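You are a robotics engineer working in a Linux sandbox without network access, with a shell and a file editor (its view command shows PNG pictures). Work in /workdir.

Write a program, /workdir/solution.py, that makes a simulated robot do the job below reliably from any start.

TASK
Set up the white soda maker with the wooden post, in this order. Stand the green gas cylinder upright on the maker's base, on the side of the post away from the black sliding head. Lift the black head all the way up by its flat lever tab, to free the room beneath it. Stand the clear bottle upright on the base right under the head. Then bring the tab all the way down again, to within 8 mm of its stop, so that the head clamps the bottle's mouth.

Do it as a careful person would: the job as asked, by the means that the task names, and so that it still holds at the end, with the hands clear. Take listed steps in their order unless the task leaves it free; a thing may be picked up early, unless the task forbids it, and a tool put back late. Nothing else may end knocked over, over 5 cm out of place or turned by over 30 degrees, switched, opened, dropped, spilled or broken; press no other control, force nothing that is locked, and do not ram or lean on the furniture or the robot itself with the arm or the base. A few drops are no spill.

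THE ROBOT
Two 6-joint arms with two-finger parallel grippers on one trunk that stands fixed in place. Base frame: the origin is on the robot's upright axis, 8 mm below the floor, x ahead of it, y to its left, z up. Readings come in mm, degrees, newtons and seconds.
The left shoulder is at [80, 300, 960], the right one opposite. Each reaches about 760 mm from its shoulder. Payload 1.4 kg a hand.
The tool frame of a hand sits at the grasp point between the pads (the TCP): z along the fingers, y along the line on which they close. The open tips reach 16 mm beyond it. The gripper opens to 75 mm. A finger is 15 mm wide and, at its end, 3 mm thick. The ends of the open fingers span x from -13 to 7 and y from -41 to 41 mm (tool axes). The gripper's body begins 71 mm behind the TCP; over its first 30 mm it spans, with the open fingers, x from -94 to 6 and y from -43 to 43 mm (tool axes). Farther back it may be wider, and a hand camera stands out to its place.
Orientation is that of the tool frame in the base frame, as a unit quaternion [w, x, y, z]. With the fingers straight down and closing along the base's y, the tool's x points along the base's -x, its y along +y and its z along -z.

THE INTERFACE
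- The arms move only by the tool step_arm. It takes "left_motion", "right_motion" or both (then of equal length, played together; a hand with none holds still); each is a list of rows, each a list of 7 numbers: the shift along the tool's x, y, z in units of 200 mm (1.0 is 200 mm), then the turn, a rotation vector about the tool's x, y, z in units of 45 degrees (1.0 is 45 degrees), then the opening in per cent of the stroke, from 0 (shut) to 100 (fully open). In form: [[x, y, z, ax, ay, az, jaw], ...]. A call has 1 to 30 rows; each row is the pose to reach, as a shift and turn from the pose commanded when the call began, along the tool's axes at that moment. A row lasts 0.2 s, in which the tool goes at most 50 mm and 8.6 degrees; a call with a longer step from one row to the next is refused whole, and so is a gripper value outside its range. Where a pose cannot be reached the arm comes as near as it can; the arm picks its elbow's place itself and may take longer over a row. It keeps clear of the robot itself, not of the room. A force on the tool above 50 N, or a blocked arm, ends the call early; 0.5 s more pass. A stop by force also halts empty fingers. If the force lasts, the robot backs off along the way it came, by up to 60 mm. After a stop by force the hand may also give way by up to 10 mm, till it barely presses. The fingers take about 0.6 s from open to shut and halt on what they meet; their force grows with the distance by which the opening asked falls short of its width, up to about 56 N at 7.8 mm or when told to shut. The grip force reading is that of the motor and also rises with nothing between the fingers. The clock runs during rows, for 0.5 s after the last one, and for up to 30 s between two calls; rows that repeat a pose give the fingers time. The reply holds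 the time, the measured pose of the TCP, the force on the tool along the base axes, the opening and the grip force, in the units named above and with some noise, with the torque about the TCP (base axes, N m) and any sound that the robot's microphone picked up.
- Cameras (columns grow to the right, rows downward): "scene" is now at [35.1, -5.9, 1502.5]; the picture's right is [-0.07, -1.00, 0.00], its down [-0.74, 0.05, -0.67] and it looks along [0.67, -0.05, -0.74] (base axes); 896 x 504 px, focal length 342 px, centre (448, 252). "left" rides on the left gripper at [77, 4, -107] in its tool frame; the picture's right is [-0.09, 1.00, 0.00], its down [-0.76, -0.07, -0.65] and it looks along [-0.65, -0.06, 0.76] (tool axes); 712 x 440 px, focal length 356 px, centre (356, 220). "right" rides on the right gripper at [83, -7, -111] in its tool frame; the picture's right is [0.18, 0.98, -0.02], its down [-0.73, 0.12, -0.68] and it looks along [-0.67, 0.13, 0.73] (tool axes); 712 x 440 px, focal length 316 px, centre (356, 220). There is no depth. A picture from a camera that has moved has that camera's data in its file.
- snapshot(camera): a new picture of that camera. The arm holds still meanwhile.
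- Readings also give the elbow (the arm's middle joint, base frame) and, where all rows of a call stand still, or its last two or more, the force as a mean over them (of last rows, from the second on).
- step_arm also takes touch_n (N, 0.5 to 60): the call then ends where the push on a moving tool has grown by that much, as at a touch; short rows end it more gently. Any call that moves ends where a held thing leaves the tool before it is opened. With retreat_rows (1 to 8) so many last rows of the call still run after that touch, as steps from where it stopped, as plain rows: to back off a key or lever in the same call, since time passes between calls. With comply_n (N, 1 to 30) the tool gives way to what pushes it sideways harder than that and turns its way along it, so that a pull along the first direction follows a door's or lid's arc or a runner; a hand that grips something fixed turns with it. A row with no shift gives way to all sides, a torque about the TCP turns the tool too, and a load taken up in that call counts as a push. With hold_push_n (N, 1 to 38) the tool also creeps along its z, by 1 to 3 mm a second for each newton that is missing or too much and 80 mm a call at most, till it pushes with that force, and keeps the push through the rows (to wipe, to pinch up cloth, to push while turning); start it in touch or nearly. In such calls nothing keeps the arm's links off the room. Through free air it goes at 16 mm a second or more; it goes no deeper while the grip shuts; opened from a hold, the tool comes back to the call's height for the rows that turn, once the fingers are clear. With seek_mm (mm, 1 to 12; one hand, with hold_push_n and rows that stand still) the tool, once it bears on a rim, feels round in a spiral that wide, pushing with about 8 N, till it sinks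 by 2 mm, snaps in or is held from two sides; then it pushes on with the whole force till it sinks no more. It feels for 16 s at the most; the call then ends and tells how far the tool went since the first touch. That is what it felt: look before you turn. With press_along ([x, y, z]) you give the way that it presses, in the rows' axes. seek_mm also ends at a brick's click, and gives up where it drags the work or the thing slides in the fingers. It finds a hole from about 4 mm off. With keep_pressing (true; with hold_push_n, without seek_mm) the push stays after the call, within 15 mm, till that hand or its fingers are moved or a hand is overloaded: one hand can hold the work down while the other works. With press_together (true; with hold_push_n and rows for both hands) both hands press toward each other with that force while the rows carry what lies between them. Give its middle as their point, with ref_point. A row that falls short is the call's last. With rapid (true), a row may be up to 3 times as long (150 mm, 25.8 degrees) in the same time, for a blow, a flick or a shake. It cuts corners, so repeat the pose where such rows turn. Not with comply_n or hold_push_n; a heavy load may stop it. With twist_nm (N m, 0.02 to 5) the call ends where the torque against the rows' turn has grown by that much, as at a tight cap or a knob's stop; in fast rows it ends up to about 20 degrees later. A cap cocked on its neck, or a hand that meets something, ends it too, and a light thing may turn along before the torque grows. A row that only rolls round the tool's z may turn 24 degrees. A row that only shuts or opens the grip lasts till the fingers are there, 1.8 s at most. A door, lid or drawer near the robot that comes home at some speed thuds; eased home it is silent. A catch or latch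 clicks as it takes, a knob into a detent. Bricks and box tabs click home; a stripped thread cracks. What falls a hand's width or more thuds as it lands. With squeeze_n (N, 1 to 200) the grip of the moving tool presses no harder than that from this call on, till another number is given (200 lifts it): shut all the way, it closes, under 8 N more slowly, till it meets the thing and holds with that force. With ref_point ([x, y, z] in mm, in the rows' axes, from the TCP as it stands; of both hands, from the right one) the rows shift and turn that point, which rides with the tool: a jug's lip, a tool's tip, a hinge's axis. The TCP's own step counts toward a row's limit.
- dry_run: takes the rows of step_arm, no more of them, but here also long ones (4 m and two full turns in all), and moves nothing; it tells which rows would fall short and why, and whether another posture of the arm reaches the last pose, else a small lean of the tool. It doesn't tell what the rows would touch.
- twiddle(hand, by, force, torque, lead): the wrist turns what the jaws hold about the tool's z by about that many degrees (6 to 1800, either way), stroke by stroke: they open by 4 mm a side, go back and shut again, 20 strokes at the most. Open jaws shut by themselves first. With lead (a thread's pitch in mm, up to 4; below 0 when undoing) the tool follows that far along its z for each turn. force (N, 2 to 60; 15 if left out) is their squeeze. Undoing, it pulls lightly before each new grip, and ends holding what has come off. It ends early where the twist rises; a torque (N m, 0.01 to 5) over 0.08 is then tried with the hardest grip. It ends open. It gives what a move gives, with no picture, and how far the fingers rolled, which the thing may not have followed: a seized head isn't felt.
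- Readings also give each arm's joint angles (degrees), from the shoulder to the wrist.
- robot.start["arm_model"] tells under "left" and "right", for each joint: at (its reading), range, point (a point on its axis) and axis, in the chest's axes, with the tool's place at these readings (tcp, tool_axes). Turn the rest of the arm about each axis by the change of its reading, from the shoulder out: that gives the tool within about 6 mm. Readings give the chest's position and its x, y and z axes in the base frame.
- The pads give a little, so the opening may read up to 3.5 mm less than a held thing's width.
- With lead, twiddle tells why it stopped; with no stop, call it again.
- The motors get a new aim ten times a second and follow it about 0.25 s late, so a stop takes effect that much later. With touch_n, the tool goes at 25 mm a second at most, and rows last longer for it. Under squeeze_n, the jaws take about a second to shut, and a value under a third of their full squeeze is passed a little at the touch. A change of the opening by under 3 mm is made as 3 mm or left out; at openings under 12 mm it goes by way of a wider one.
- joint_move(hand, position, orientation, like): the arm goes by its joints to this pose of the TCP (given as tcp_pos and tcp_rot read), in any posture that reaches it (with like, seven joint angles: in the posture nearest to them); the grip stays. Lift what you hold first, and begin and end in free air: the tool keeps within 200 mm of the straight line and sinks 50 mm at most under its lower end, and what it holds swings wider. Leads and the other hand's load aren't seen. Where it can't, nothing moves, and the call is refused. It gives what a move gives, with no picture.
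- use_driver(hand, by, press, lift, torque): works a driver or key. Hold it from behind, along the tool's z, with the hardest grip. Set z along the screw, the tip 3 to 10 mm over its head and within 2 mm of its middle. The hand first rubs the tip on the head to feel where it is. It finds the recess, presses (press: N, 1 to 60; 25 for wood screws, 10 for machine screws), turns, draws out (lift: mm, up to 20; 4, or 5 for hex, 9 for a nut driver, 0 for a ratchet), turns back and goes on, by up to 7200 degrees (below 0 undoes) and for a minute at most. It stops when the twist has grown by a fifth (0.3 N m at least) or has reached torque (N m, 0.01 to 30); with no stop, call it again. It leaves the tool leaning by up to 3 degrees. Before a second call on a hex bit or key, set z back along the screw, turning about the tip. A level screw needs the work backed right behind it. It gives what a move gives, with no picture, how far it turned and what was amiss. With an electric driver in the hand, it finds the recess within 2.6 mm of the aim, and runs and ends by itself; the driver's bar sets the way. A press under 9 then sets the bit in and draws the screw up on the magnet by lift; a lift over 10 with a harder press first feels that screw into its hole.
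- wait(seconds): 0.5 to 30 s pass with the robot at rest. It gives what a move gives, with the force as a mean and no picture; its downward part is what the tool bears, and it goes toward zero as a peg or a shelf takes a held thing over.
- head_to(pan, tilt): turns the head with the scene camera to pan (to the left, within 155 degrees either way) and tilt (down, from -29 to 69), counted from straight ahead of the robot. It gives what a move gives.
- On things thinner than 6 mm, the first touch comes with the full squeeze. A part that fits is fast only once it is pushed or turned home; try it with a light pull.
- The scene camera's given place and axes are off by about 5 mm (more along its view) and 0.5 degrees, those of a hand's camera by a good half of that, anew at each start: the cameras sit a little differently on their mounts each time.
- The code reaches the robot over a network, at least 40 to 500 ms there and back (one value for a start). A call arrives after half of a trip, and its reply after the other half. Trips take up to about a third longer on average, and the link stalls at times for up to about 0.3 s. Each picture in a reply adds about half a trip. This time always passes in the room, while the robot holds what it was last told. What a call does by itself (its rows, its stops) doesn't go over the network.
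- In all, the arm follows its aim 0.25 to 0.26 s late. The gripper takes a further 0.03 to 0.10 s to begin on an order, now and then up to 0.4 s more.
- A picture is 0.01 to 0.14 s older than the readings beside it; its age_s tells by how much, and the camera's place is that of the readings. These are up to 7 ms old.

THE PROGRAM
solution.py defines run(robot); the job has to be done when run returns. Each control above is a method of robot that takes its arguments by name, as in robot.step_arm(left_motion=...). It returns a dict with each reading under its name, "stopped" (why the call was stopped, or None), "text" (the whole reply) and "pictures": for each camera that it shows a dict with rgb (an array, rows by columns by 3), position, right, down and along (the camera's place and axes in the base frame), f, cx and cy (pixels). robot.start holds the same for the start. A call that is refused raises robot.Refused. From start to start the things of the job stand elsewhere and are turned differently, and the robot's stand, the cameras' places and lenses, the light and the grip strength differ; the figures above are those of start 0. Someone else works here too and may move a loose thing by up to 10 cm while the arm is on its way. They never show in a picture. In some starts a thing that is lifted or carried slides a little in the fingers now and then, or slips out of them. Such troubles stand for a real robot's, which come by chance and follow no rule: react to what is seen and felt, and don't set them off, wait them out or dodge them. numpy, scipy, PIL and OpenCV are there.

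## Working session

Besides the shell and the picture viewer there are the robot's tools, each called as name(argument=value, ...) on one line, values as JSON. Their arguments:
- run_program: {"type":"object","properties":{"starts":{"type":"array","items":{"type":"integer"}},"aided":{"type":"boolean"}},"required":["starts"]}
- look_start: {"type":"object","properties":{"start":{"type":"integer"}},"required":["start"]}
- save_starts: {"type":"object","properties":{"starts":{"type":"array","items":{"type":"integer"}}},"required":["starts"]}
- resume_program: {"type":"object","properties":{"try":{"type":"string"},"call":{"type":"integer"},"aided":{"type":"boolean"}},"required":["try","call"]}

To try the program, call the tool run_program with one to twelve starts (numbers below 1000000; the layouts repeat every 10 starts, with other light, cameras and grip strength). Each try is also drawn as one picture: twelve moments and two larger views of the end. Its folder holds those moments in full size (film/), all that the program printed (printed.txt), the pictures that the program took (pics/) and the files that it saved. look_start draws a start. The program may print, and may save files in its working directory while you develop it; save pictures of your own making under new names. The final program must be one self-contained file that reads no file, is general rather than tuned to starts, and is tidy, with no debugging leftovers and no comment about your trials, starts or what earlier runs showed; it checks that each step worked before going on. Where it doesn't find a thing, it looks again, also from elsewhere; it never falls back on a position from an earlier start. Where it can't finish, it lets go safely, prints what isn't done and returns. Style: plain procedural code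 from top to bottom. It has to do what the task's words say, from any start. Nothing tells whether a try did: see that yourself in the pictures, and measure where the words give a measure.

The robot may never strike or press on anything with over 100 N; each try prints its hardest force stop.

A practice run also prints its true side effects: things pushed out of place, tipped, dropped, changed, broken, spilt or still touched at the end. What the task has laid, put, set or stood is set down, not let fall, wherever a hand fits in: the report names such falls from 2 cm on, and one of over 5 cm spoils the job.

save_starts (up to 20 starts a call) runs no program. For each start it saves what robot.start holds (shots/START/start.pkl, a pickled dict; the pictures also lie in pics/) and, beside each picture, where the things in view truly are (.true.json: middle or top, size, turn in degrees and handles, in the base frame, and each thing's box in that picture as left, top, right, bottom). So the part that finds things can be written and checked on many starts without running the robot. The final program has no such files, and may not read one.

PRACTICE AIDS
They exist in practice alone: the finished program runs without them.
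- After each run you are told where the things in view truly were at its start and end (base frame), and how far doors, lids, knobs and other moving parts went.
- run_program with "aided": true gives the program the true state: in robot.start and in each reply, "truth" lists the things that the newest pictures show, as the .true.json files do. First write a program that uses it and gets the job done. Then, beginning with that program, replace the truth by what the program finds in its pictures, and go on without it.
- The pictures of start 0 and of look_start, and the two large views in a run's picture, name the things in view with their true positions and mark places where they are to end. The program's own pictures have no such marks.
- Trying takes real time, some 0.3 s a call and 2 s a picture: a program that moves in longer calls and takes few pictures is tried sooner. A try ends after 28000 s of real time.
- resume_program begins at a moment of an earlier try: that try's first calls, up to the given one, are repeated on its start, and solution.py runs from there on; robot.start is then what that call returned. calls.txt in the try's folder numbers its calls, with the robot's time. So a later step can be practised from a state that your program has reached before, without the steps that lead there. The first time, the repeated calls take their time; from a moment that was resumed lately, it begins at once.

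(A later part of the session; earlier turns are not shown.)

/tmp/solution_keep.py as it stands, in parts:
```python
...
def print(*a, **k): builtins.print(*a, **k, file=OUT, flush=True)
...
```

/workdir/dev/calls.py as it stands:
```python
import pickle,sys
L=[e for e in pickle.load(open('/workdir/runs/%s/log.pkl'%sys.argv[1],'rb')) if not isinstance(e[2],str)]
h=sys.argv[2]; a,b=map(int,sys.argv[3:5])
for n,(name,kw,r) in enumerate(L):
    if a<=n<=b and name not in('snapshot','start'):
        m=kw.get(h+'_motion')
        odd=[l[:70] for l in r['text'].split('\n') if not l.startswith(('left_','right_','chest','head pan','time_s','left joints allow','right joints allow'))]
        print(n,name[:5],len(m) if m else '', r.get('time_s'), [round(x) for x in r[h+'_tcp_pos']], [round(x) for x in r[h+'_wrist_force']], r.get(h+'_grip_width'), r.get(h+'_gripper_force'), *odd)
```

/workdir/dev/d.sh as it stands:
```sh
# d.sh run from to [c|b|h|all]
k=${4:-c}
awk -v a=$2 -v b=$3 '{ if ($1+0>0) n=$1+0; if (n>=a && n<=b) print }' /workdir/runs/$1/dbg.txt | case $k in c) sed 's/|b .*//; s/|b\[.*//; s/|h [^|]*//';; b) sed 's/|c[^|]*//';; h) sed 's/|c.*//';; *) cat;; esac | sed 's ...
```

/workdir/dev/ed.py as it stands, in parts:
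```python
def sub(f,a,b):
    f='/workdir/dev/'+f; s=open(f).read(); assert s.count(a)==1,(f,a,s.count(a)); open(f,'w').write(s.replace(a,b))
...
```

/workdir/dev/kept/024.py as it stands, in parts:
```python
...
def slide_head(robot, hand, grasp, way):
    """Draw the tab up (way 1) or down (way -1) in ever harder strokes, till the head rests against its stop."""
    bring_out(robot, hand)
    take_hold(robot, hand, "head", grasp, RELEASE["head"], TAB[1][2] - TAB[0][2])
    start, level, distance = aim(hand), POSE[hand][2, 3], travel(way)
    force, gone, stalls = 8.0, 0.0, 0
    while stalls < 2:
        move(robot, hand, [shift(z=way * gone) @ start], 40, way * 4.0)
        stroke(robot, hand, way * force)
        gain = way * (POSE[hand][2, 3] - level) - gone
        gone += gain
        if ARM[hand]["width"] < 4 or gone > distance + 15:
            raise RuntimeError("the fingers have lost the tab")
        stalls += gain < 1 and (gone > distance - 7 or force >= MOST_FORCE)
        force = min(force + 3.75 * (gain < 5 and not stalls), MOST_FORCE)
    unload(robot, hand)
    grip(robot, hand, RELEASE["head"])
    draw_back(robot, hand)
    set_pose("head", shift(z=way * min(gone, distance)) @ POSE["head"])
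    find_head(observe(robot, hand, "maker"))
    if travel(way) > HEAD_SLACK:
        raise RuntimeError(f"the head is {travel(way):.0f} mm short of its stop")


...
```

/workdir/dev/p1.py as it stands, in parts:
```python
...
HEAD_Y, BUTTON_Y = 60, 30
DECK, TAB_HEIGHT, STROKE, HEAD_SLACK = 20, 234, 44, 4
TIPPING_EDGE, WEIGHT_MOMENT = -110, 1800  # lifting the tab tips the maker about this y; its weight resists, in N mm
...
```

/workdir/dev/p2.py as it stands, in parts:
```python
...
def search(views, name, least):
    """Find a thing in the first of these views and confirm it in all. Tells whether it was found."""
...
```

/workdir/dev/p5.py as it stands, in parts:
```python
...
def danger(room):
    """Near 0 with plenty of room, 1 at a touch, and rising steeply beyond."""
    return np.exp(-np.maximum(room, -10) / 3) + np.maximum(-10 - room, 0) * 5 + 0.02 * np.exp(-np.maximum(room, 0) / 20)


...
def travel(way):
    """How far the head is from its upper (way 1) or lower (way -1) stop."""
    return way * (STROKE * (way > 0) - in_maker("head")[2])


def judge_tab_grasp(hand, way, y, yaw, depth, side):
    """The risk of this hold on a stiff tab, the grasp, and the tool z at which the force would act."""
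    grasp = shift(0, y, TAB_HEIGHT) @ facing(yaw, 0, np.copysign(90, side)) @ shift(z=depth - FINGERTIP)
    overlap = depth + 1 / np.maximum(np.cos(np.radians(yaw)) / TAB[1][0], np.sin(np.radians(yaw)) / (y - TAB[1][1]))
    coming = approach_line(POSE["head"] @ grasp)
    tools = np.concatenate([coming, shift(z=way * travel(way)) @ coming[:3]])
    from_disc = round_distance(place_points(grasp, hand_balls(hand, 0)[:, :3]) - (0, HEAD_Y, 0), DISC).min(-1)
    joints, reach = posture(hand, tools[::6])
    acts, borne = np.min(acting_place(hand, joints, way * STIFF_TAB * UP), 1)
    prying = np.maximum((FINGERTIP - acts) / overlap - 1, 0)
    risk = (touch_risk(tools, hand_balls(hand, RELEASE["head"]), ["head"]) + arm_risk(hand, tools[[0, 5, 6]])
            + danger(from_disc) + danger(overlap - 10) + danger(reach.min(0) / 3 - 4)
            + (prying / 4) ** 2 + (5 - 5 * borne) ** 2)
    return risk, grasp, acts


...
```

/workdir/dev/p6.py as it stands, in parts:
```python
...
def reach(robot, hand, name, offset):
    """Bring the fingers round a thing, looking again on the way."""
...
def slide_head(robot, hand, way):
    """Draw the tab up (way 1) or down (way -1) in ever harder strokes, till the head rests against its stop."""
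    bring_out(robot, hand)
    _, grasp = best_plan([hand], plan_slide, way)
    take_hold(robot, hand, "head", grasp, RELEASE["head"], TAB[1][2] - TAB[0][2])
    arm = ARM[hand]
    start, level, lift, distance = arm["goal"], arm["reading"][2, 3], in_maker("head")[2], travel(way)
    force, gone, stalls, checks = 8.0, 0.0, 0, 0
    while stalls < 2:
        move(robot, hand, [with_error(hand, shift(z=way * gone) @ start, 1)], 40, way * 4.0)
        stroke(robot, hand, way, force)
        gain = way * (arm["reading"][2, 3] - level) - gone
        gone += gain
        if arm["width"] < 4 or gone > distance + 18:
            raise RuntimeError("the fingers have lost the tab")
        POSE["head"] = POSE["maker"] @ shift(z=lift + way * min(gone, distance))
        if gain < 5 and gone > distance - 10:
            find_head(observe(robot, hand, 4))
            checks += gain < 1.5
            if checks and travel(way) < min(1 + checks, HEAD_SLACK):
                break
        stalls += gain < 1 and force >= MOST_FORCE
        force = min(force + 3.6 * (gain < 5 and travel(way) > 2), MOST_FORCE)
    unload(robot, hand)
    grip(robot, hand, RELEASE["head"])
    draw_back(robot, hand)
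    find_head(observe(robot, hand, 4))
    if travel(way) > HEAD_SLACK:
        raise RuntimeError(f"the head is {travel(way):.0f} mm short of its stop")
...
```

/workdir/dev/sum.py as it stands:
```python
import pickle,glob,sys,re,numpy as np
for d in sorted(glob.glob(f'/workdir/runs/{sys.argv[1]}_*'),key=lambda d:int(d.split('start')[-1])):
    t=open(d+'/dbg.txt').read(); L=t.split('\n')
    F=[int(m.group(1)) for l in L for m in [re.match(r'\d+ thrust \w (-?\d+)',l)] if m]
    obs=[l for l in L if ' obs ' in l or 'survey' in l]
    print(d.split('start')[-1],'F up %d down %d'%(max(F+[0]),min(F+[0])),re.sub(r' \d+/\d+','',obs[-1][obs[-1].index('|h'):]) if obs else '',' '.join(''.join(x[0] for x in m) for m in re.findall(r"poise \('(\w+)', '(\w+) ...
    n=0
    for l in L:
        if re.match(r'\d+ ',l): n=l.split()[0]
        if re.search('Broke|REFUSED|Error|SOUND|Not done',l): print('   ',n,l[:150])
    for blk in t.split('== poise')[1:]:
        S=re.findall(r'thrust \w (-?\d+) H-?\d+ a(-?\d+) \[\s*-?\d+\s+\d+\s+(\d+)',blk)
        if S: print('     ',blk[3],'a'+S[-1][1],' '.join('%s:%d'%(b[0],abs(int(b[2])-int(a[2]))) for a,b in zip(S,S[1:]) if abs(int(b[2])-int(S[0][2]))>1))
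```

```bash
cd /workdir; bash dev/d.sh 030_start214 60 95 c | grep -v way_to | cut -c1-130 | tail -12;  bash dev/d.sh 030_start214 166 166 c; python3 dev/calls.py 030_start214 left 131 143 | cut -c1-200; python3 dev/calls.py 030_start214 right 137 143 | cut -c1-100; cat dev/peak.py; python3 dev/peak.py 030_start214 left 131 139; bash dev/d.sh 030_start214 261 275 h
```

```text
60 obs r e[-3.8 -14.9 -0.8 0.3 0.3 3.6] miss[-1 3 1] L8.0 w58 |m 93/94[-3 -12 1 -1] |c 83/87[-114 -73 30]0 d[0 0 0]0 
67 obs r e[-3.4 -16 -0.7 0.1 0.5 3.2] miss[0 1 0] L8.0 w58 |m 92/93[-3 -12 1 0] |c 81/86[-68 -78 29]1 d[1 0 0]1 
76 obs r e[-4.1 -17.6 -2.2 0 0.8 3.4] miss[-1 1 0] L8.0 w58 |m 92/80[-3 -12 1 -1] |c 79/84[-2 -72 20]0 d[0 0 0]0 
83 obs r e[-6.1 -14.1 -4 -0 0.4 3.1] miss[1 1 -3] L0.0 w70 |m 94/92[-3 -12 1 0] |c 88/85[1 -73 20]0 d[-1 0 -1]0 
 plan_lifting 1.80 [118.5 -32.9 -6 0.2 -50.7 55.5 47.7 -6.9 74.2]
 plan_lifting 3.03 [122.8 8.2 1.6 -0.8 -33.5 90.7 16.6 -4.8 -90 ]
85 obs r e[-6.2 -14 -4 -0 0.4 3 ] miss[1 1 -3] L0.0 w70 |m 94/92[-3 -12 1 0] |c 88/87[1 -73 20]0 d[-1 0 -1]0 
88 obs r e[-1.2 -13.4 -2 0.4 1.6 2 ] miss[1 -1 -1] L0.0 w0 |m 91/95[-3 -12 1 -1] |c 88/0[1 -73 20]0 d[-1 0 -1]0 
92 obs r e[-1.8 -11.6 -2.5 0.2 1.6 1.9] miss[1 0 0] L0.0 w0 |m 93/96[-3 -12 1 -1] |c 89/0[1 -73 20]0 d[-1 0 -1]0 
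95 obs r e[-2.2 -13 -3.2 0.2 1.6 1.9] miss[-1 0 1] L0.0 w0 |m 91/98[-3 -12 1 -1] |c 85/0[1 -73 20]0 d[-1 0 -1]0 
== poise ('left', 'up') 148.6
166 survey |m[-3 -13 1 -1] |c[-38 -59 20]0 d[0 0 0]0 
 plan_stand 2133.15 [140 -14 -33 -40.4 0 ]
 plan_stand 0.15 [175.8 -0.1 49.9 55.6 5.8]
131 step_ 28 218.1 [692, -77, 1110] [-1, 2, -5] 11.6 56.0
132 step_ 1 219.0 [692, -77, 1110] [4, -2, -4] 11.6 55.7
133 step_ 28 225.3 [692, -77, 1118] [10, -8, 0] 11.6 56.1
134 step_ 2 226.6 [692, -77, 1118] [-13, 10, -8] 11.6 56.1
135 step_ 28 233.1 [692, -77, 1133] [1, 0, -3] 11.6 56.1
136 step_ 2 234.2 [692, -77, 1133] [-14, 11, -9] 11.6 56.1
137 step_ 28 240.4 [692, -77, 1135] [-9, 6, -6] 11.6 56.0
138 step_ 1 241.3 [692, -77, 1135] [-10, 8, -6] 11.6 55.9
139 step_ 28 244.5 [691, -64, 1154] [2, -1, 1] 12.0 55.8 stops so far: 1, the hardest at 50 N stopped in row 13 (left hand): the force on the tool passed its limit 
140 joint  245.4 [696, -68, 1141] [1, -1, -2] 11.6 55.8 stops so far: 1, the hardest at 50 N
141 joint  246.3 [696, -67, 1141] [7, -4, -1] 11.6 55.5 stops so far: 1, the hardest at 50 N
142 step_ 2 247.4 [693, -64, 1140] [3, -2, 1] 11.6 55.7 stops so far: 1, the hardest at 50 N
143 step_ 3 250.2 [693, -64, 1140] [0, 0, -1] 29.6 0.1 stops so far: 1, the hardest at 50 N
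137 step_ 28 240.4 [631, -146, 906] [-8, -2, 10] 0.0 41.4
138 step_  241.3 [631, -146, 907] [-7, -3, 10] 0.0 41.2
139 step_ 28 244.5 [639, -143, 914] [-7, -2, 1] 0.0 40.6 stops so far: 1, the hardest at 50 N stoppe
140 joint  245.4 [634, -145, 910] [-6, -3, 1] 0.0 41.3 stops so far: 1, the hardest at 50 N
141 joint  246.3 [635, -144, 912] [3, 1, 1] 0.0 41.3 stops so far: 1, the hardest at 50 N
142 step_  247.4 [635, -144, 912] [1, 0, 0] 0.0 40.4 stops so far: 1, the hardest at 50 N
143 step_  250.2 [635, -144, 912] [1, 1, 1] 0.0 41.1 stops so far: 1, the hardest at 50 N
# peak.py run hand from to : measured joints after, and commanded joints at the peak of each long call
import pickle,sys
exec(open('/workdir/dev/p1.py').read())
np.set_printoptions(suppress=True,linewidth=200,precision=0)
def pose(r,h): return make_pose(Rotation.from_quat(np.roll(r[h+'_tcp_rot'],-1)).as_matrix(),r[h+'_tcp_pos'])
L=[e for e in pickle.load(open('/workdir/runs/%s/log.pkl'%sys.argv[1],'rb')) if not isinstance(e[2],str)]
h=sys.argv[2]; a,b=map(int,sys.argv[3:5]); C=pose(L[0][2],h)
for n,(name,kw,r) in enumerate(L):
    if name=='joint_move' and kw['hand']==h: C=make_pose(Rotation.from_quat(np.roll(kw['orientation'],-1)).as_matrix(),kw['position'])
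    if name=='step_arm' and h+'_motion' in kw:
        P=[C@nudged(np.eye(4),np.array(row[:6])*np.repeat((200,45),3)) for row in kw[h+'_motion']]; C=P[-1]
        if a<=n<=b and len(P)==28:
            qc,re=joints_for(h,np.array(P)); qm,rm=joints_for(h,pose(r,h))
            print(n,'t',r['time_s'],'peak',qc[13],'end',qc[-1],'meas',qm,'reach %.0f'%rm,np.array(r[h+'_tcp_pos']),np.array(r[h+'_wrist_force']),r[h+'_grip_width'])
131 t 218.1 peak [-33.  44.  35. -35.  -0.  96.] end [-34.  54.  43. -16.   2.  91.] meas [-34.  57.  43.  -8.   2.  90.] reach 17 [ 692.  -77. 1110.] [-1.  2. -5.] 11.6
133 t 225.3 peak [-32.  43.  34. -36.  -1.  97.] end [-34.  54.  43. -16.   2.  91.] meas [-34.  57.  43.  -9.   2.  90.] reach 16 [ 692.  -77. 1118.] [10. -8. -0.] 11.6
135 t 233.1 peak [-32.  44.  31. -33.  -1.  97.] end [-34.  56.  40. -14.   2.  91.] meas [-34.  57.  40.  -7.   2.  90.] reach 13 [ 692.  -77. 1133.] [ 1. -0. -3.] 11.6
137 t 240.4 peak [-32.  45.  26. -29.  -1.  97.] end [-34.  56.  35. -10.   2.  91.] meas [-34.  59.  35.  -2.   2.  90.] reach 9 [ 692.  -77. 1135.] [-9.  6. -6.] 11.6
139 t 244.5 peak [-32.  44.  24. -28.  -1.  98.] end [-34.  57.  34.  -9.   2.  91.] meas [-33.  56.  34.   1.   2.  89.] reach 8 [ 691.  -64. 1154.] [ 2. -1.  1.] 12.0
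261 thrust r 19 H0 a0 [ 3 123 273] l -19 H-0 a16 [-52 62 23]
263 obs r e[4.3 -14.1 -7.9 -0.1 1.5 -0.1] miss[0 0 2] L4.0 w12 |m 82/92[-3 -13 1 -1] |h 87/93 38.9 T38.7 
265 thrust r 22 H0 a0 [ 3 122 275] l -19 H-0 a16 [-52 62 23]
267 obs r e[4.3 -13.2 -7.8 -0.1 1.5 -0.1] miss[0 -1 3] L4.0 w12 |m 82/91[-3 -13 1 -1] |h 90/92 41.3 T41.0 
272 obs r e[4.7 -12.6 -5.7 0.7 1 0.4] miss[0 -1 -4] L0.0 w28 |m 84/90[-3 -13 1 -1] |h 91/90 40.9 T40.9 
 way_to 0.01 [ 2.7 -4.7 5.7]
 plan_stand 100.14 [191 -18.3 -20.1 -29.5 13.8]
 plan_stand 0.08 [191 -8.8 5.2 -6.8 12.6]
 way_to 0.04 [-10.9 -26.3 33 ]
```

```bash
cd /workdir; export OMP_NUM_THREADS=1 OPENBLAS_NUM_THREADS=1; cat dev/t5.py; grep -h -A1 'plan_lifting' runs/030*/dbg.txt runs/026*/dbg.txt runs/029*/dbg.txt| grep plan_lifting | cut -c17-100 | paste - -
```

```text
import pickle,glob,json,time,sys,types
exec(''.join(open(f'/workdir/dev/p{i}.py').read() for i in range(1,7)))
np.set_printoptions(suppress=True,linewidth=200,precision=1)
_bc=best_choice; LAST=[]
def best_choice(f,*b):
    r=_bc(lambda *c:(*f(*c),np.transpose(c)),*b); LAST[:]=r[0],r[-1]; return r[:-1]
for n in range(10+int(sys.argv[1]),20,2):
    s=pickle.load(open(f'/workdir/shots/{n}/start.pkl','rb'))
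    robot=types.SimpleNamespace(start=s); POSE.clear(); begin(robot)
    a,b,c=pickle.load(open(f'/tmp/st{n}.pkl','rb')); POSE.update(a); [ARM[h].update(b[h]) for h in b]; CLUTTER.update(c)
    POSE['cylinder']=POSE['maker']@shift(0,-72,20)
    for h,g in (('left','right'),('right','left')):
        if h=='right' and n not in (14,15,16,17): continue
        t=time.time(); plan_lifting(h); r,c=LAST; A=judge_tab_grasp(h,1,*c[:4,None]); G=A[1][0]; B=judge_base_press(g,*c[4:,None])
        print(n,h[0],'%.2f'%r,c.round().astype(int).tolist(),'a%.0f r %.2f %.2f D%.0f reach %.0f'%(A[2][0],A[0][0],B[0][0],B[1][0],posture(h,shift(z=44)@POSE['maker']@G)[1]),flush=True)
    POSE['head']=POSE['maker']@shift(0,0,44); POSE['bottle']=POSE['maker']@shift(0,60,20); print(n,'down',end=' ')
    for h in HANDS:
        plan_slide(h,-1); r,c=LAST; print('%.2f'%r,c.round().astype(int).tolist(),'a%.0f'%judge_tab_grasp(h,-1,*c[:,None])[2][0],end=' ')
    print()
 0.75 [123.  -62.4   5.5  -0.5 -45.8  67.9  40.    4.4  87.6]	 10.18 [123.   -8.8  -6.    0.2 -51.7  45.3  18.3 -11.5 -84.7]
 0.72 [112.2 -91.6  -3.3   0.8 -52.   58.3  39.5   7.9 -88.2]	 34.37 [112.   -1.5  -6.    1.  -50.5  52.4  19.   -6.1  90.5]
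 0.32 [123.  -23.3   8.9  -0.7 -52.   85.8  40.6  11.2  90.7]	 2.35 [ 123.     9.3    3.1   -0.1  -38.    94.8   29.7  -39.8 -105. ]
 0.44 [121.5  -0.1  23.   -0.5 -49.7  53.4  24.7  -2.6  77. ]	 431.03 [112.   14.7  -6.    0.8 -51.8  47.5  17.9 -12.4 -75.9]
 1.80 [118.5 -32.9  -6.    0.2 -50.7  55.5  47.7  -6.9  74.2]	 3.03 [122.8   8.2   1.6  -0.8 -33.5  90.7  16.6  -4.8 -90. ]
 1.48 [123.  -18.   -5.8  -0.5 -52.   62.7  30.7   0.8 -90. ]	 1.35 [123.    4.5  -0.5  -0.8 -52.   62.1  20.  -13.  -89.9]
 0.51 [123.  -13.9   5.3  -0.5 -47.6  69.3  27.2   8.6 -90.8]	 3.33 [121.9  11.   10.6  -0.4 -25.7  88.4  19.7 -22.5 -90.6]
 0.60 [123.  -13.4   3.2  -0.2 -47.6  63.2  26.1   5.5 -87.8]	 3.12 [123.   11.5  -4.2  -1.  -40.2  73.9  17.6 -28.4 -79.3]
 0.99 [117.6 -33.   -5.2  -0.8 -51.9  91.4  31.9  50.5 -68.3]	 14.38 [122.7  -0.5  -3.2   1.  -50.4  30.   16.4   2.9 -85.9]
 0.92 [112.5 -79.6  -1.1   0.9 -45.1  65.6  39.1  -1.    5.1]	 14.14 [123.   -1.7  -6.    0.3 -51.7  95.   28.5 -74.  -45.3]
 0.52 [114.7 -57.6  -2.5  -0.6 -52.   57.2  30.5  14.3  55.2]	 291.12 [112.   14.8  -6.    0.4 -44.4  92.   29.  -70.3 -48.5]
 1.15 [122.9   5.5   3.8  -0.4 -49.7  66.8  20.6  13.5  69.6]	 702.13 [112.   14.7  -6.    1.  -47.5  81.   20.   -8.3 -80.8]
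 0.41 [122.9 -67.3   8.5  -0.7 -51.9  77.9  44.9  -1.1  88.1]	 11.21 [123.  -11.9  -2.7   1.  -35.5  32.8  18.1 -15.8 -89.3]
 0.71 [118.2 -69.2   2.2  -0.6 -51.8  87.2  37.2  28.3 -80.4]	 15.75 [117.5  -5.2  -5.8   0.9 -47.2  43.5  17.8  -7.2 -83.9]
 0.70 [123.   -1.   24.   -0.4 -47.9  53.9  33.5  20.4  87.7]	 1.59 [121.5   4.1  -0.2  -0.8 -52.   94.8  19.5 -43.1 -75.3]
 0.75 [122.3  -0.1  22.1  -0.1 -44.6  65.5  28.2   5.4  81.6]	 269.17 [112.   14.6  -6.    0.9 -45.8  95.   20.7  -4.9 -75.4]
 2.39 [117.5 -33.2  -2.6   0.6 -49.1  95.   43.8   7.7  83.8]	 3.16 [121.8   3.5  22.3  -0.6 -52.   36.   16.6 -17.9  85.3]
 1.09 [123.  -18.1  16.1  -0.6 -51.8  76.6  45.3   1.3  83.2]	 1.17 [123.  -10.1   6.2  -0.9 -45.8  60.8  15.9 -14.1  62.3]
 0.70 [123.   -2.   24.   -0.7 -49.2  56.8  38.4  12.8  87.2]	 3.15 [122.    9.7   4.3  -1.  -27.4  82.8  18.7 -25.3 -90.1]
 1.41 [120.8 -30.2   8.9  -0.4 -52.   46.5  55.4  16.  107.4]	 35.17 [114.2  26.3  -2.9  -0.8 -36.7  41.8  15.   10.5 -84.6]
 1.12 [112.7 -64.9  -5.7  -0.4 -45.1  45.2  39.8 -11.3   4.1]	 15.52 [118.2  -2.5  -1.    0.9 -43.9  95.   26.6 -76.5 -51.9]
 0.90 [114.9 -64.   -1.6  -0.1 -51.7  49.3  41.8  -5.   -0.1]	 1.36 [121.2  -1.8  11.7  -0.1 -48.4  90.7  27.2 -75.1 -50.4]
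 0.49 [121.9 -55.7   6.1  -0.1 -51.   33.2  39.7  32.8 -80.9]	 153.03 [112.   14.7  -6.    0.  -23.6  92.   28.  -57.8 -39.4]
 1.74 [123.    7.3  17.9  -0.8 -51.5  58.5  26.   18.3  81.5]	 521.59 [112.   14.7  -6.    0.5 -42.5  33.8  20.4   2.2 -83.6]
 1.19 [117.8 -32.8  -6.    0.6 -46.6  95.   40.3   6.6  90.4]	 3.46 [122.8  10.2   0.7  -0.1 -37.7  84.6  16.7  -7.8 -90. ]
 1.70 [123.  -15.8  -6.   -0.6 -50.4  86.5  28.5   6.6 -90. ]	 0.92 [122.9  -1.3  11.9  -0.6 -49.9  81.8  16.8 -15.5  60.5]
 0.68 [117.6 -85.4   2.2   1.  -52.   48.9  40.3  -9.4   5.4]	 12.88 [122.3  -3.9  -6.    0.3 -42.5  95.   26.9 -73.7 -48. ]
```

```bash
cd /workdir; export OMP_NUM_THREADS=1 OPENBLAS_NUM_THREADS=1; ls /tmp/st1?.pkl | wc -l; python3 dev/t5.py 0 > /tmp/a.txt & python3 dev/t5.py 1 > /tmp/b.txt; wait; sort /tmp/a.txt /tmp/b.txt
```

```text
10
10 down 0.20 [113, -55, -6, 0] a-10 4.47 [123, 11, -6, 0] a-45 
10 l 0.89 [123, -64, 5, 0, -52, 74, 40, 0, 84] a0 r 0.80 0.09 D23 reach 22
11 down 0.21 [112, -58, -6, -1] a-12 5.55 [123, 12, -6, 0] a-52 
11 l 0.71 [114, -56, -5, -1, -52, 92, 28, 21, 87] a-18 r 0.61 0.10 D23 reach 51
12 down 0.15 [115, -52, -4, -1] a-5 0.63 [123, 3, -6, 0] a-10 
12 l 0.32 [123, -8, 17, -1, -51, 93, 28, 19, -90] a-65 r 0.21 0.09 D21 reach 162
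13 down 0.12 [118, -34, -6, -1] a-10 375.56 [112, 15, -6, 1] a-65 
13 l 0.39 [123, -1, 18, -1, -45, 78, 25, 26, -92] a-62 r 0.21 0.17 D21 reach 90
14 down 1.14 [123, -19, -5, 0] a-60 0.25 [123, 0, -3, 0] a-5 
14 l 1.64 [118, -34, -6, 1, -45, 91, 41, 6, 86] a-58 r 1.52 0.10 D23 reach 14
14 r 3.16 [123, 8, 8, 0, -49, 87, 17, -11, -90] a-30 r 1.03 1.28 D19 reach 46
15 down 0.37 [123, -22, 1, 0] a-52 0.87 [123, 5, -6, 0] a-2 
15 l 0.49 [123, -14, 5, -1, -51, 78, 27, 13, -90] a-60 r 0.39 0.09 D24 reach 33
15 r 2.73 [122, 9, -6, 0, -42, 81, 22, -31, -94] a-12 r 1.59 0.77 D20 reach 30
16 down 0.41 [123, -22, 2, -1] a-58 0.20 [123, -2, -1, 0] a0 
16 l 0.86 [118, -33, -6, -1, -52, 38, 51, 14, 93] a-45 r 0.69 0.12 D28 reach 26
16 r 13.27 [121, -4, -6, 0, -33, 42, 15, 9, -83] a-62 r 9.84 2.40 D22 reach 89
17 down 0.26 [123, -24, 8, -1] a-62 0.23 [123, -2, -1, -1] a-18 
17 l 0.74 [118, -53, -1, -1, -51, 48, 41, -12, 21] a-22 r 0.46 0.28 D29 reach 35
17 r 15.03 [112, -9, -6, 0, -52, 95, 27, -79, -45] a-65 r 12.85 1.77 D35 reach 74
18 down 0.11 [119, -31, -6, 0] a-12 282.67 [112, 15, -6, 1] a-65 
18 l 0.49 [123, -56, 7, -1, -52, 76, 24, 24, 68] a0 r 0.24 0.17 D20 reach 45
19 down 0.12 [121, -27, -2, -1] a-18 737.63 [112, 15, -6, 0] a-65 
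19 l 1.13 [121, 3, 1, 0, -52, 50, 26, 15, 82] a-62 r 0.85 0.14 D20 reach 88
```

look_start(start=214)

```text
time_s: 0.0
left_tcp_pos: [395.5, 300.6, 886.5]
left_tcp_rot: [-0.002, 0.001, 1.0, -0.001]
left_wrist_force: [-1.0, -0.6, 0.7]
left_moment: [-0.02, -0.03, 0.03]
left_grip_width: 75.2
left_gripper_force: 0.0
left_joint angles: [-0.1, 26.6, 0.0, 93.2, 60.5, 89.9, -0.2]
left_elbow: [198.2, 300.0, 1195.9]
right_tcp_pos: [269.9, -586.2, 885.5]
right_tcp_rot: [-0.001, 0.001, 1.0, -0.006]
right_wrist_force: [-0.7, -0.6, 0.2]
right_moment: [0.0, 0.01, 0.01]
right_grip_width: 75.2
right_gripper_force: 0.0
right_joint angles: [-48.2, 26.6, 0.0, 93.3, 59.6, 90.5, -48.0]
right_elbow: [152.0, -402.9, 1196.0]
chest position: [0.1, 0.1, 959.9]
chest axes: [[1.0, 0.0, 0.0], [0.0, 1.0, 0.0], [0.0, 0.0, 1.0]]
head pan, tilt: [-22.6, 40.4]
pictures: runs/032_start214/pics/000_scene.png, runs/032_start214/pics/000_right.png, runs/032_start214/pics/000_left.png
```

View /workdir/runs/030_start214/film.png

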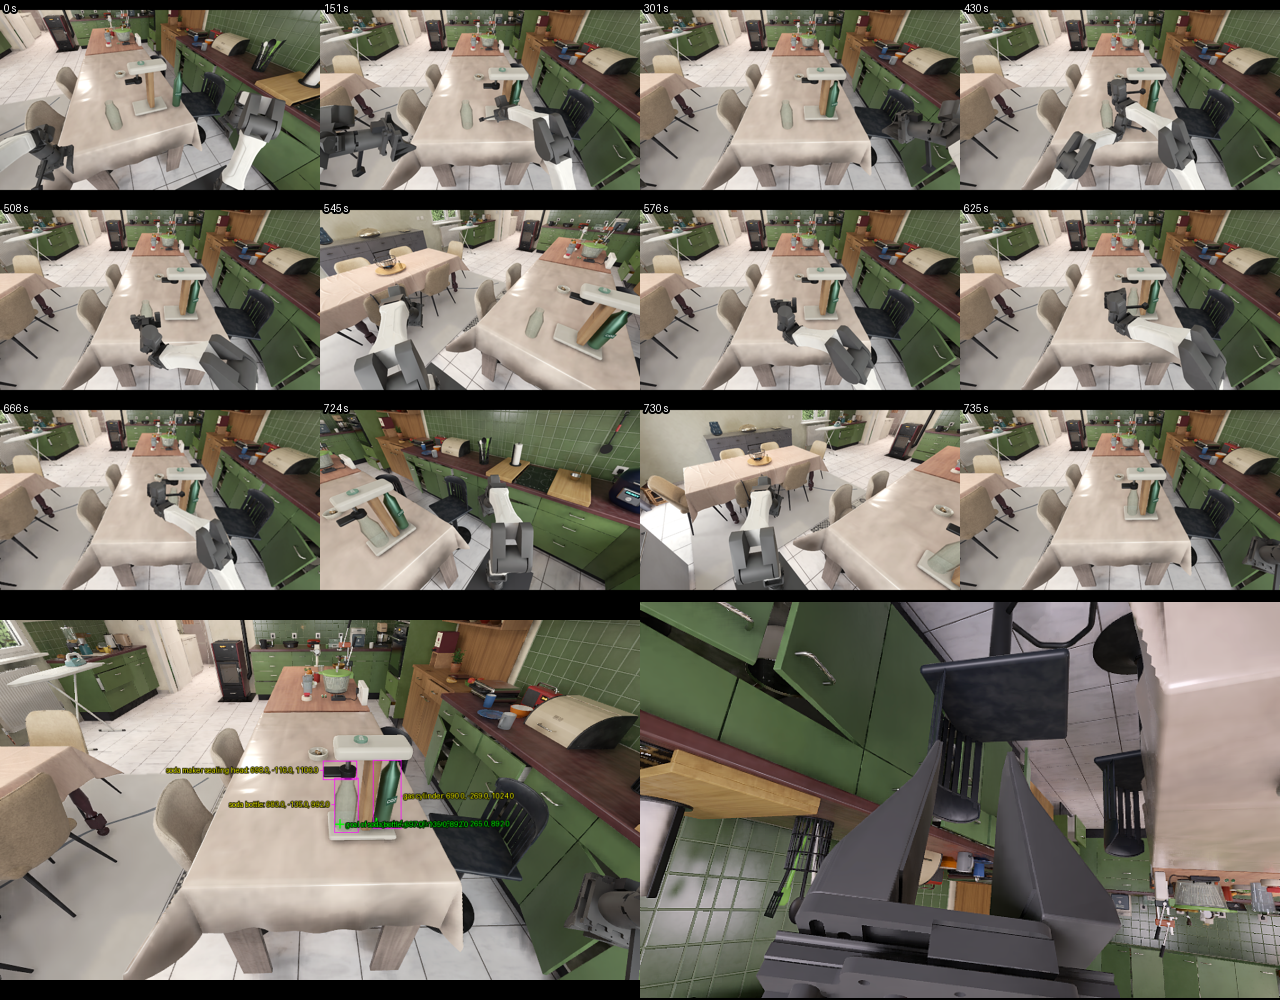

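```bash
cd /workdir; python3 - <<'P'
import re,glob,numpy as np
D=[]
for f in glob.glob('runs/02[5-9]*/dbg.txt')+glob.glob('runs/030*/dbg.txt'):
    for l in open(f):
        m=re.search(r'L(-?4\.0) w1\d.*\|h \S+ (\S+) T(\S+)',l)
        if m: D.append((float(m[1]),float(m[2]),float(m[3])))
D=np.array(D)
for s in (4,-4):
    d=D[D[:,0]==s]; print(len(d),np.percentile(d[:,1]-d[:,2],(0,5,50,95,100)),np.sort(d[:,2]))
P
```

```text
43 [-0.5 -0.2  0.1  0.6  0.6] [34.9 35.  35.1 36.8 37.  37.1 37.2 37.3 37.9 38.1 38.3 38.7 38.7 39.7
 41.  41.4 44.  44.  44.  44.  44.  44.  44.  44.  44.  44.  44.  44.
 44.  44.  44.  44.  44.  44.  44.  44.  44.  44.  44.  44.  44.  44.
 44. ]
29 [-0.8  -0.76 -0.4   0.12  0.2 ] [0. 0. 0. 0. 0. 0. 0. 0. 0. 0. 0. 0. 0. 0. 0. 0. 0. 0. 0. 0. 0. 0. 0. 0.
 0. 0. 0. 0. 0.]
```

```bash
cd /workdir/dev; python3 - <<'P'
from ed import *
sub('p6.py','''            checks += gain < 1.5
            if checks and travel(way) < min(1 + checks, HEAD_SLACK):
''','''            if gain < 1.5 and travel(way) <= 2:
''')
sub('p6.py','force, gone, stalls, checks = 8.0, 0.0, 0, 0','force, gone, stalls = 8.0, 0.0, 0')
sub('p5.py','danger(reach.min(0) / 3 - 4)','danger(reach.min(0) / 1.5 - 14)')
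sub('p1.py','20, 234, 44, 4','20, 234, 44, 3')
P
cd ..; bash dev/mk.sh
```

```text
(no output)
```

run_program(starts=[214,204,207,224,215], aided=true)

```text
start 214: the program ran to its end; ended at 531 s after 295 calls; force stops 0; side effects: none; picture: runs/033_start214/film.png
truly, at the start (base frame, mm): gas cylinder middle [638.0, -397.0, 1004.0], turned 74.0 degrees; soda maker gas cylinder bay top [687.0, -277.0, 892.0], turned 176.0 degrees; soda maker sealing head middle [697.0, -128.0, 1106.0], slid to 44.0 (shut 0.0, open 44.0); soda bottle middle [595.0, 38.0, 972.0], turned 24.0 degrees; soda maker bottle stand top [695.0, -147.0, 892.0], turned 176.0 degrees
truly, at the end (base frame, mm): gas cylinder middle [688.0, -278.0, 1024.0], turned 104.0 degrees; soda maker gas cylinder bay top [687.0, -276.0, 892.0], turned 176.0 degrees; soda maker sealing head middle [697.0, -128.0, 1106.0], slid to 44.0 (shut 0.0, open 44.0); soda bottle middle [696.0, -147.0, 992.0], turned 11.0 degrees; soda maker bottle stand top [696.0, -147.0, 892.0], turned 176.0 degrees
truly, parts that move: soda maker sealing head slides from 0 (shut) to 44 (open) mm: 44 at the start, 0 to 44 on the way, 44 at the end; soda maker gas button slides from 0 (shut) to 6 (open) mm: -0 at the start, -0 to -0 on the way, -0 at the end

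start 204: the program ran to its end; ended at 529 s after 289 calls; force stops 0; side effects: none; picture: runs/033_start204/film.png
truly, at the start (base frame, mm): gas cylinder middle [638.0, -397.0, 1004.0], turned 74.0 degrees; soda maker gas cylinder bay top [687.0, -277.0, 892.0], turned 176.0 degrees; soda maker sealing head middle [697.0, -128.0, 1106.0], slid to 44.0 (shut 0.0, open 44.0); soda bottle middle [595.0, 38.0, 972.0], turned 24.0 degrees; soda maker bottle stand top [695.0, -147.0, 892.0], turned 176.0 degrees
truly, at the end (base frame, mm): gas cylinder middle [688.0, -276.0, 1024.0], turned 107.0 degrees; soda maker gas cylinder bay top [688.0, -277.0, 892.0], turned 176.0 degrees; soda maker sealing head middle [697.0, -128.0, 1106.0], slid to 44.0 (shut 0.0, open 44.0); soda bottle middle [695.0, -146.0, 992.0], turned 12.0 degrees; soda maker bottle stand top [696.0, -147.0, 892.0], turned 176.0 degrees
truly, parts that move: soda maker sealing head slides from 0 (shut) to 44 (open) mm: 44 at the start, -0 to 44 on the way, 44 at the end; soda maker gas button slides from 0 (shut) to 6 (open) mm: -0 at the start, -0 to -0 on the way, -0 at the end

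start 207: the program ran to its end; ended at 463 s after 265 calls; force stops 0; side effects: none; picture: runs/033_start207/film.png
truly, at the start (base frame, mm): gas cylinder middle [676.0, -291.0, 1018.0], turned -83.0 degrees; soda maker gas cylinder bay top [708.0, -195.0, 906.0], turned -170.0 degrees; soda maker sealing head middle [681.0, -48.0, 1120.0], slid to 44.0 (shut 0.0, open 44.0); soda bottle middle [516.0, 8.0, 986.0], turned 13.0 degrees; soda maker bottle stand top [685.0, -67.0, 906.0], turned -170.0 degrees; can of chickpeas middle [523.0, -228.0, 941.0], turned -106.0 degrees; tin of sauerkraut middle [812.0, 172.0, 945.0], turned -136.0 degrees
truly, at the end (base frame, mm): gas cylinder middle [706.0, -193.0, 1038.0], turned -64.0 degrees; soda maker gas cylinder bay top [707.0, -194.0, 906.0], turned -169.0 degrees; soda maker sealing head middle [680.0, -47.0, 1120.0], slid to 44.0 (shut 0.0, open 44.0); soda bottle middle [680.0, -67.0, 1006.0], turned 9.0 degrees; soda maker bottle stand top [683.0, -66.0, 906.0], turned -169.0 degrees; can of chickpeas middle [523.0, -228.0, 941.0], turned -106.0 degrees
truly, parts that move: soda maker sealing head slides from 0 (shut) to 44 (open) mm: 44 at the start, -0 to 44 on the way, 44 at the end; soda maker gas button slides from 0 (shut) to 6 (open) mm: -0 at the start, -0 to -0 on the way, -0 at the end

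start 224: the program ran to its end; ended at 604 s after 378 calls; force stops 0; side effects: none; picture: runs/033_start224/film.png
truly, at the start (base frame, mm): gas cylinder middle [638.0, -397.0, 1004.0], turned 74.0 degrees; soda maker gas cylinder bay top [687.0, -277.0, 892.0], turned 176.0 degrees; soda maker sealing head middle [697.0, -128.0, 1106.0], slid to 44.0 (shut 0.0, open 44.0); soda bottle middle [595.0, 38.0, 972.0], turned 24.0 degrees; soda maker bottle stand top [695.0, -147.0, 892.0], turned 176.0 degrees
truly, at the end (base frame, mm): gas cylinder middle [684.0, -265.0, 1024.0], turned 105.0 degrees; soda maker gas cylinder bay top [685.0, -262.0, 892.0], turned 179.0 degrees; soda maker sealing head middle [688.0, -113.0, 1106.0], slid to 44.0 (shut 0.0, open 44.0); soda bottle middle [688.0, -136.0, 992.0], turned 24.0 degrees; soda maker bottle stand top [688.0, -132.0, 892.0], turned 179.0 degrees
truly, parts that move: soda maker sealing head slides from 0 (shut) to 44 (open) mm: 44 at the start, -0 to 44 on the way, 44 at the end; soda maker gas button slides from 0 (shut) to 6 (open) mm: -0 at the start, -0 to -0 on the way, -0 at the end

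start 215: the program ran to its end; ended at 527 s after 309 calls; force stops 0; side effects: none; picture: runs/033_start215/film.png
truly, at the start (base frame, mm): gas cylinder middle [680.0, -354.0, 1020.0], turned -15.0 degrees; soda maker gas cylinder bay top [674.0, -222.0, 908.0], turned 175.0 degrees; soda maker sealing head middle [688.0, -74.0, 1122.0], slid to 44.0 (shut 0.0, open 44.0); soda bottle middle [647.0, 132.0, 988.0], turned 92.0 degrees; soda maker bottle stand top [686.0, -93.0, 908.0], turned 175.0 degrees; soda maker middle [681.0, -152.0, 1055.0], turned 175.0 degrees
truly, at the end (base frame, mm): gas cylinder middle [677.0, -222.0, 1040.0], turned 17.0 degrees; soda maker gas cylinder bay top [675.0, -221.0, 908.0], turned 175.0 degrees; soda maker sealing head middle [687.0, -72.0, 1122.0], slid to 44.0 (shut 0.0, open 44.0); soda bottle middle [685.0, -93.0, 1008.0], turned 50.0 degrees; soda maker bottle stand top [685.0, -91.0, 908.0], turned 175.0 degrees
truly, parts that move: soda maker sealing head slides from 0 (shut) to 44 (open) mm: 44 at the start, -0 to 44 on the way, 44 at the end; soda maker gas button slides from 0 (shut) to 6 (open) mm: -0 at the start, -0 to -0 on the way, -0 at the end
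```

```bash
cd /workdir; python3 dev/sum.py 033; grep -h 'plan_lifting' runs/033*/dbg.txt | cut -c17-100 | paste - -; awk '/plan_lifting/{f=1} /plan_stand/{if(f) g++} f&&g<1' runs/033_start224/dbg.txt | sed 's/|b.*//; s/\. / /g' | grep -v way_to | cut -c1-150
```

```text
204 F up 30 down -19 |h -0.0 T0.0 |c[0 -69 20]0 d[-2 0 0]0 |b[0 60 20]0 d[1 0 0]0 ru rd
    89 Broke off: the left hand has no clear way.
      r a-52 19:2 22:3 26:7 26:4 30:9 30:12 30:7 30:0
      r a0 -15:4 -19:6 -19:10 -19:7 -19:8 -19:9 -19:0
207 F up 30 down -22 |h -0.4 T0.0 |c[-1 -69 20]0 d[0 0 0]0 |b[-2 59 20]0 d[1 0 0]0 lu rd
      l a-95 22:3 26:4 30:8 30:10 30:13 30:6 30:1
      r a0 -15:2 -19:1 -22:8 -22:11 -22:14 -22:8 -22:0
214 F up 30 down -19 |h -0.2 T0.0 |c[0 -72 20]0 d[-1 -1 0]0 |b[1 60 20]0 d[1 0 0]0 ru rd
    92 Broke off: the left hand has no clear way.
      r a-52 22:6 22:5 26:5 30:6 30:9 30:12 30:0
      r a0 -19:11 -19:9 -19:10 -19:11 -19:2 -19:1
215 F up 30 down -19 |h -0.2 T0.0 |c[2 -71 20]0 d[0 0 0]0 |b[1 58 20]0 d[3 0 0]0 lu ld
    54 Broke off: stopped in row 1 (right hand): the held thing left the tool; the commanded pose is now the measured one.
      l a-92 19:1 22:3 26:4 30:6 30:6 30:10 30:9 30:5 30:2
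      l a0 -15:1 -19:6 -19:6 -19:6 -19:7 -19:9 -19:7 -19:0
224 F up 22 down -15 |h -0.1 T0.0 |c[-1 -73 20]0 d[1 0 0]0 |b[1 57 20]0 d[1 1 0]0 ru rd
    93 Broke off: the left hand has no clear way.
      r a-2 15:2 19:3 22:6 22:10 22:13 22:11 22:0
      r a0 -15:8 -15:6 -15:6 -15:14 -15:9 -15:1
 7.39 [121.9 -33.9  -6.    1.  -43.5  81.5  40.3  -1.8  72.6]	 4.53 [122.6   7.3  16.2  -0.5 -43.9  66.1  15.9 -13.6  87.6]
 7.14 [121.1 -34.3  -6.    0.3 -46.7  82.5  38.7  -3.7  76.1]	 4.50 [119.7   3.7  14.   -0.8 -48.9  41.4  16.2 -20.5  88.1]
 1.02 [123.  -75.   10.5   0.2 -46.6  58.3  40.1  -4.8  11.2]	 15.35 [117.9  -0.6  -6.    1.  -44.6  94.7  29.4 -70.2 -41.3]
 5.87 [121.5 -33.8  -6.    0.9 -52.   49.8  44.6 -10.   63.3]	 3.23 [122.9   8.4   1.6  -0.8 -32.3  91.6  16.4  -4.2 -88.6]
 4.80 [120.  -33.9  -6.    0.8 -47.7  62.9  44.   10.6  93. ]	 2.67 [122.7   8.3  11.2  -0.8 -42.   80.2  17.1 -10.  -89.8]
 0.49 [123.  -13.5   3.3  -1.  -46.1  76.6  25.8  10.6 -88.9]	 2.68 [122.7   9.3   0.6  -0.2 -41.   86.2  17.7 -27.8 -84.2]
 6.27 [121.6 -33.8  -6.    0.1 -38.2  90.6  39.   10.6  95.8]	 4.06 [119.3   7.6   3.3  -1.  -48.4  78.2  17.5 -11.7 -89.5]
 5.95 [120.7 -34.1  -6.    0.4 -32.6  82.2  37.5  -2.3  79.2]	 3.33 [123.    9.4  12.2  -0.4 -23.5  76.2  16.6  -5.9 -90. ]
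    plan_lifting 6.27 [121.6 -33.8  -6    0.1 -38.2  90.6  39   10.6  95.8]
    plan_lifting 4.06 [119.3   7.6   3.3  -1  -48.4  78.2  17.5 -11.7 -89.5]
93 obs l e[-4.6 2.2 7.1 -0.5 -1.5 1 ] miss[2 1 -3] L0.0 w75 |m 92/71[-2 -5 1 0] |h 93/75 -0.5 T0.0 |c 87/47[-1 -72 20]0 d[-2 1 0]0 
Broke off: the left hand has no clear way.
110 survey |m[-2 -4 1 0] |h -0.1 T0.0 |c[-1 -73 20]0 d[-1 0 0]0 
    plan_lifting 5.95 [120.7 -34.1  -6    0.4 -32.6  82.2  37.5  -2.3  79.2]
    plan_lifting 3.33 [123    9.4  12.2  -0.4 -23.5  76.2  16.6  -5.9 -90 ]
114 obs l e[-5.4 2.6 8 -0.5 -1.5 1.1] miss[1 1 -3] L0.0 w0 |m 94/75[-2 -4 1 0] |h 91/74 -0.3 T0.0 |c 86/52[-1 -73 20]0 d[-2 1 0]0 
117 obs l e[-8.6 -1 5.8 0.9 -1.7 -0.8] miss[-1 0 -2] L0.0 w0 |m 94/84[-3 -4 1 0] |h 90/91 -0.6 T0.0 |c 87/0[-1 -72 20]0 d[0 1 0]0 
120 obs l e[-10.8 -3.5 6.2 1.3 -1.5 -0.7] miss[0 0 1] L0.0 w0 |m 94/92[-3 -4 1 0] |h 90/97 -0.6 T0.0 |c 87/0[-1 -73 20]0 d[0 1 0]0 
124 obs l e[-10.9 -4 5.9 0.9 -1.3 -0.8] miss[0 0 1] L0.0 w0 |m 94/91[-3 -4 1 0] |h 90/98 -0.6 T0.0 |c 87/0[-1 -73 20]0 d[0 1 0]0 
== poise ('right', 'up') 214.5
131 obs r e[-7.3 0.4 1 -0.1 -0.2 3.1] miss[0 -2 -4] L0.0 w70 |m 94/86[-3 -4 1 0] |h 90/81 -0.4 T0.0 |c 88/90[-1 -73 20]0 d[0 0 0]0 
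    plan_slide 1.26 [123    8.6  16.7  -1 ]
134 obs r e[3.3 -5.9 -6.3 0.2 1.3 1.2] miss[1 0 1] L0.0 w28 |m 91/91[-3 -4 1 0] |h 91/86 -0.0 T0.0 |c 84/0[-1 -73 20]0 d[0 1 0]0 
137 obs r e[2.6 -4 -6.6 -0.2 1.4 0.7] miss[0 1 1] L0.0 w28 |m 87/89[-3 -4 1 0] |h 90/86 0.1 T0.0 |c 78/0[-1 -73 20]0 d[0 1 0]0 
140 obs r e[2 -5.6 -7.7 -0 1.4 0.8] miss[0 -1 1] L0.0 w28 |m 89/84[-3 -4 1 0] |h 86/93 -0.1 T0.0 |c 89/0[-1 -73 20]0 d[0 1 0]0 
144 thrust r 8 H0 a0 [ 16 125 234] l -10 H-0 a16 [-25  74  21]
146 thrust r 12 H0 a0 [ 17 125 235] l -14 H-0 a16 [-25  74  21]
148 thrust r 15 H0 a0 [ 16 126 237] l -18 H-0 a16 [-25  74  21]
150 thrust r 19 H0 a0 [ 17 125 240] l -19 H-0 a16 [-25  74  20]
152 thrust r 22 H0 a-2 [ 17 124 246] l -19 H-0 a16 [-25  74  20]
154 thrust r 22 H0 a-2 [ 17 125 256] l -19 H-0 a16 [-25  74  20]
156 thrust r 22 H0 a-2 [ 17 123 269] l -19 H-0 a16 [-25  73  21]
158 thrust r 22 H0 a-2 [ 17 124 280] l -19 H-0 a16 [-25  73  20]
160 thrust r 22 H0 a-2 [ 18 124 280] l -19 H-0 a16 [-26  73  21]
162 obs r e[2.2 -5.6 -9.2 -0.4 1.5 0.8] miss[1 -2 1] L4.0 w12 |m 89/94[-3 -4 1 0] |h 81/91 43.9 T44.0 |c 87/0[-1 -73 20]0 d[0 1 0]0 
167 obs r e[3.5 -5.6 -6.9 0.1 1.3 0.7] miss[2 0 -4] L0.0 w28 |m 89/92[-3 -4 1 0] |h 95/90 43.9 T43.8 |c 87/0[0 -73 20]0 d[1 0 0]0 
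```

```bash
cd /workdir; cat > dev/moved.py <<'P'
# when did things truly move (aided runs)
import pickle,sys,glob,numpy as np
for d in sorted(glob.glob('/workdir/runs/%s*'%sys.argv[1])):
  L=[e for e in pickle.load(open(d+'/log.pkl','rb')) if not isinstance(e[2],str)]; last={}; out=[]
  for n,(name,kw,r) in enumerate(L):
    for t in r.get('truth') or []:
        k=t['name']
        if k in('gas cylinder','soda bottle') and len(sys.argv)<3 or 'head' in k or 'button' in k or 'bay' in k or k=='soda maker': continue
        p=np.array(t.get('centre') or t.get('top'))
        if k in last and np.linalg.norm(p-last[k][1])>2.5: out.append('%s %d-%d %s'%(k[-12:],last[k][0],n,(p-last[k][1]).astype(int).tolist()))
        last[k]=(n,p)
  print(d[-12:],out)
P
python3 dev/moved.py 033; python3 dev/moved.py 030
```

```text
033_start204 []
033_start207 []
033_start214 []
033_start215 []
033_start224 ['bottle stand 241-242 [4, 1, 0]', 'bottle stand 273-274 [-3, 2, -1]', 'bottle stand 274-275 [-3, 2, 1]', 'bottle stand 275-276 [-2, 1, -2]', 'bottle stand 280-281 [-2, 2, 0]']
030_start210 []
030_start211 []
030_start212 []
030_start213 []
030_start214 ['bottle stand 138-139 [-5, 10, 2]', 'bottle stand 139-140 [10, -2, -2]', 'bottle stand 141-142 [-3, 3, 0]']
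030_start215 []
030_start216 []
030_start217 []
030_start218 []
030_start219 []
```

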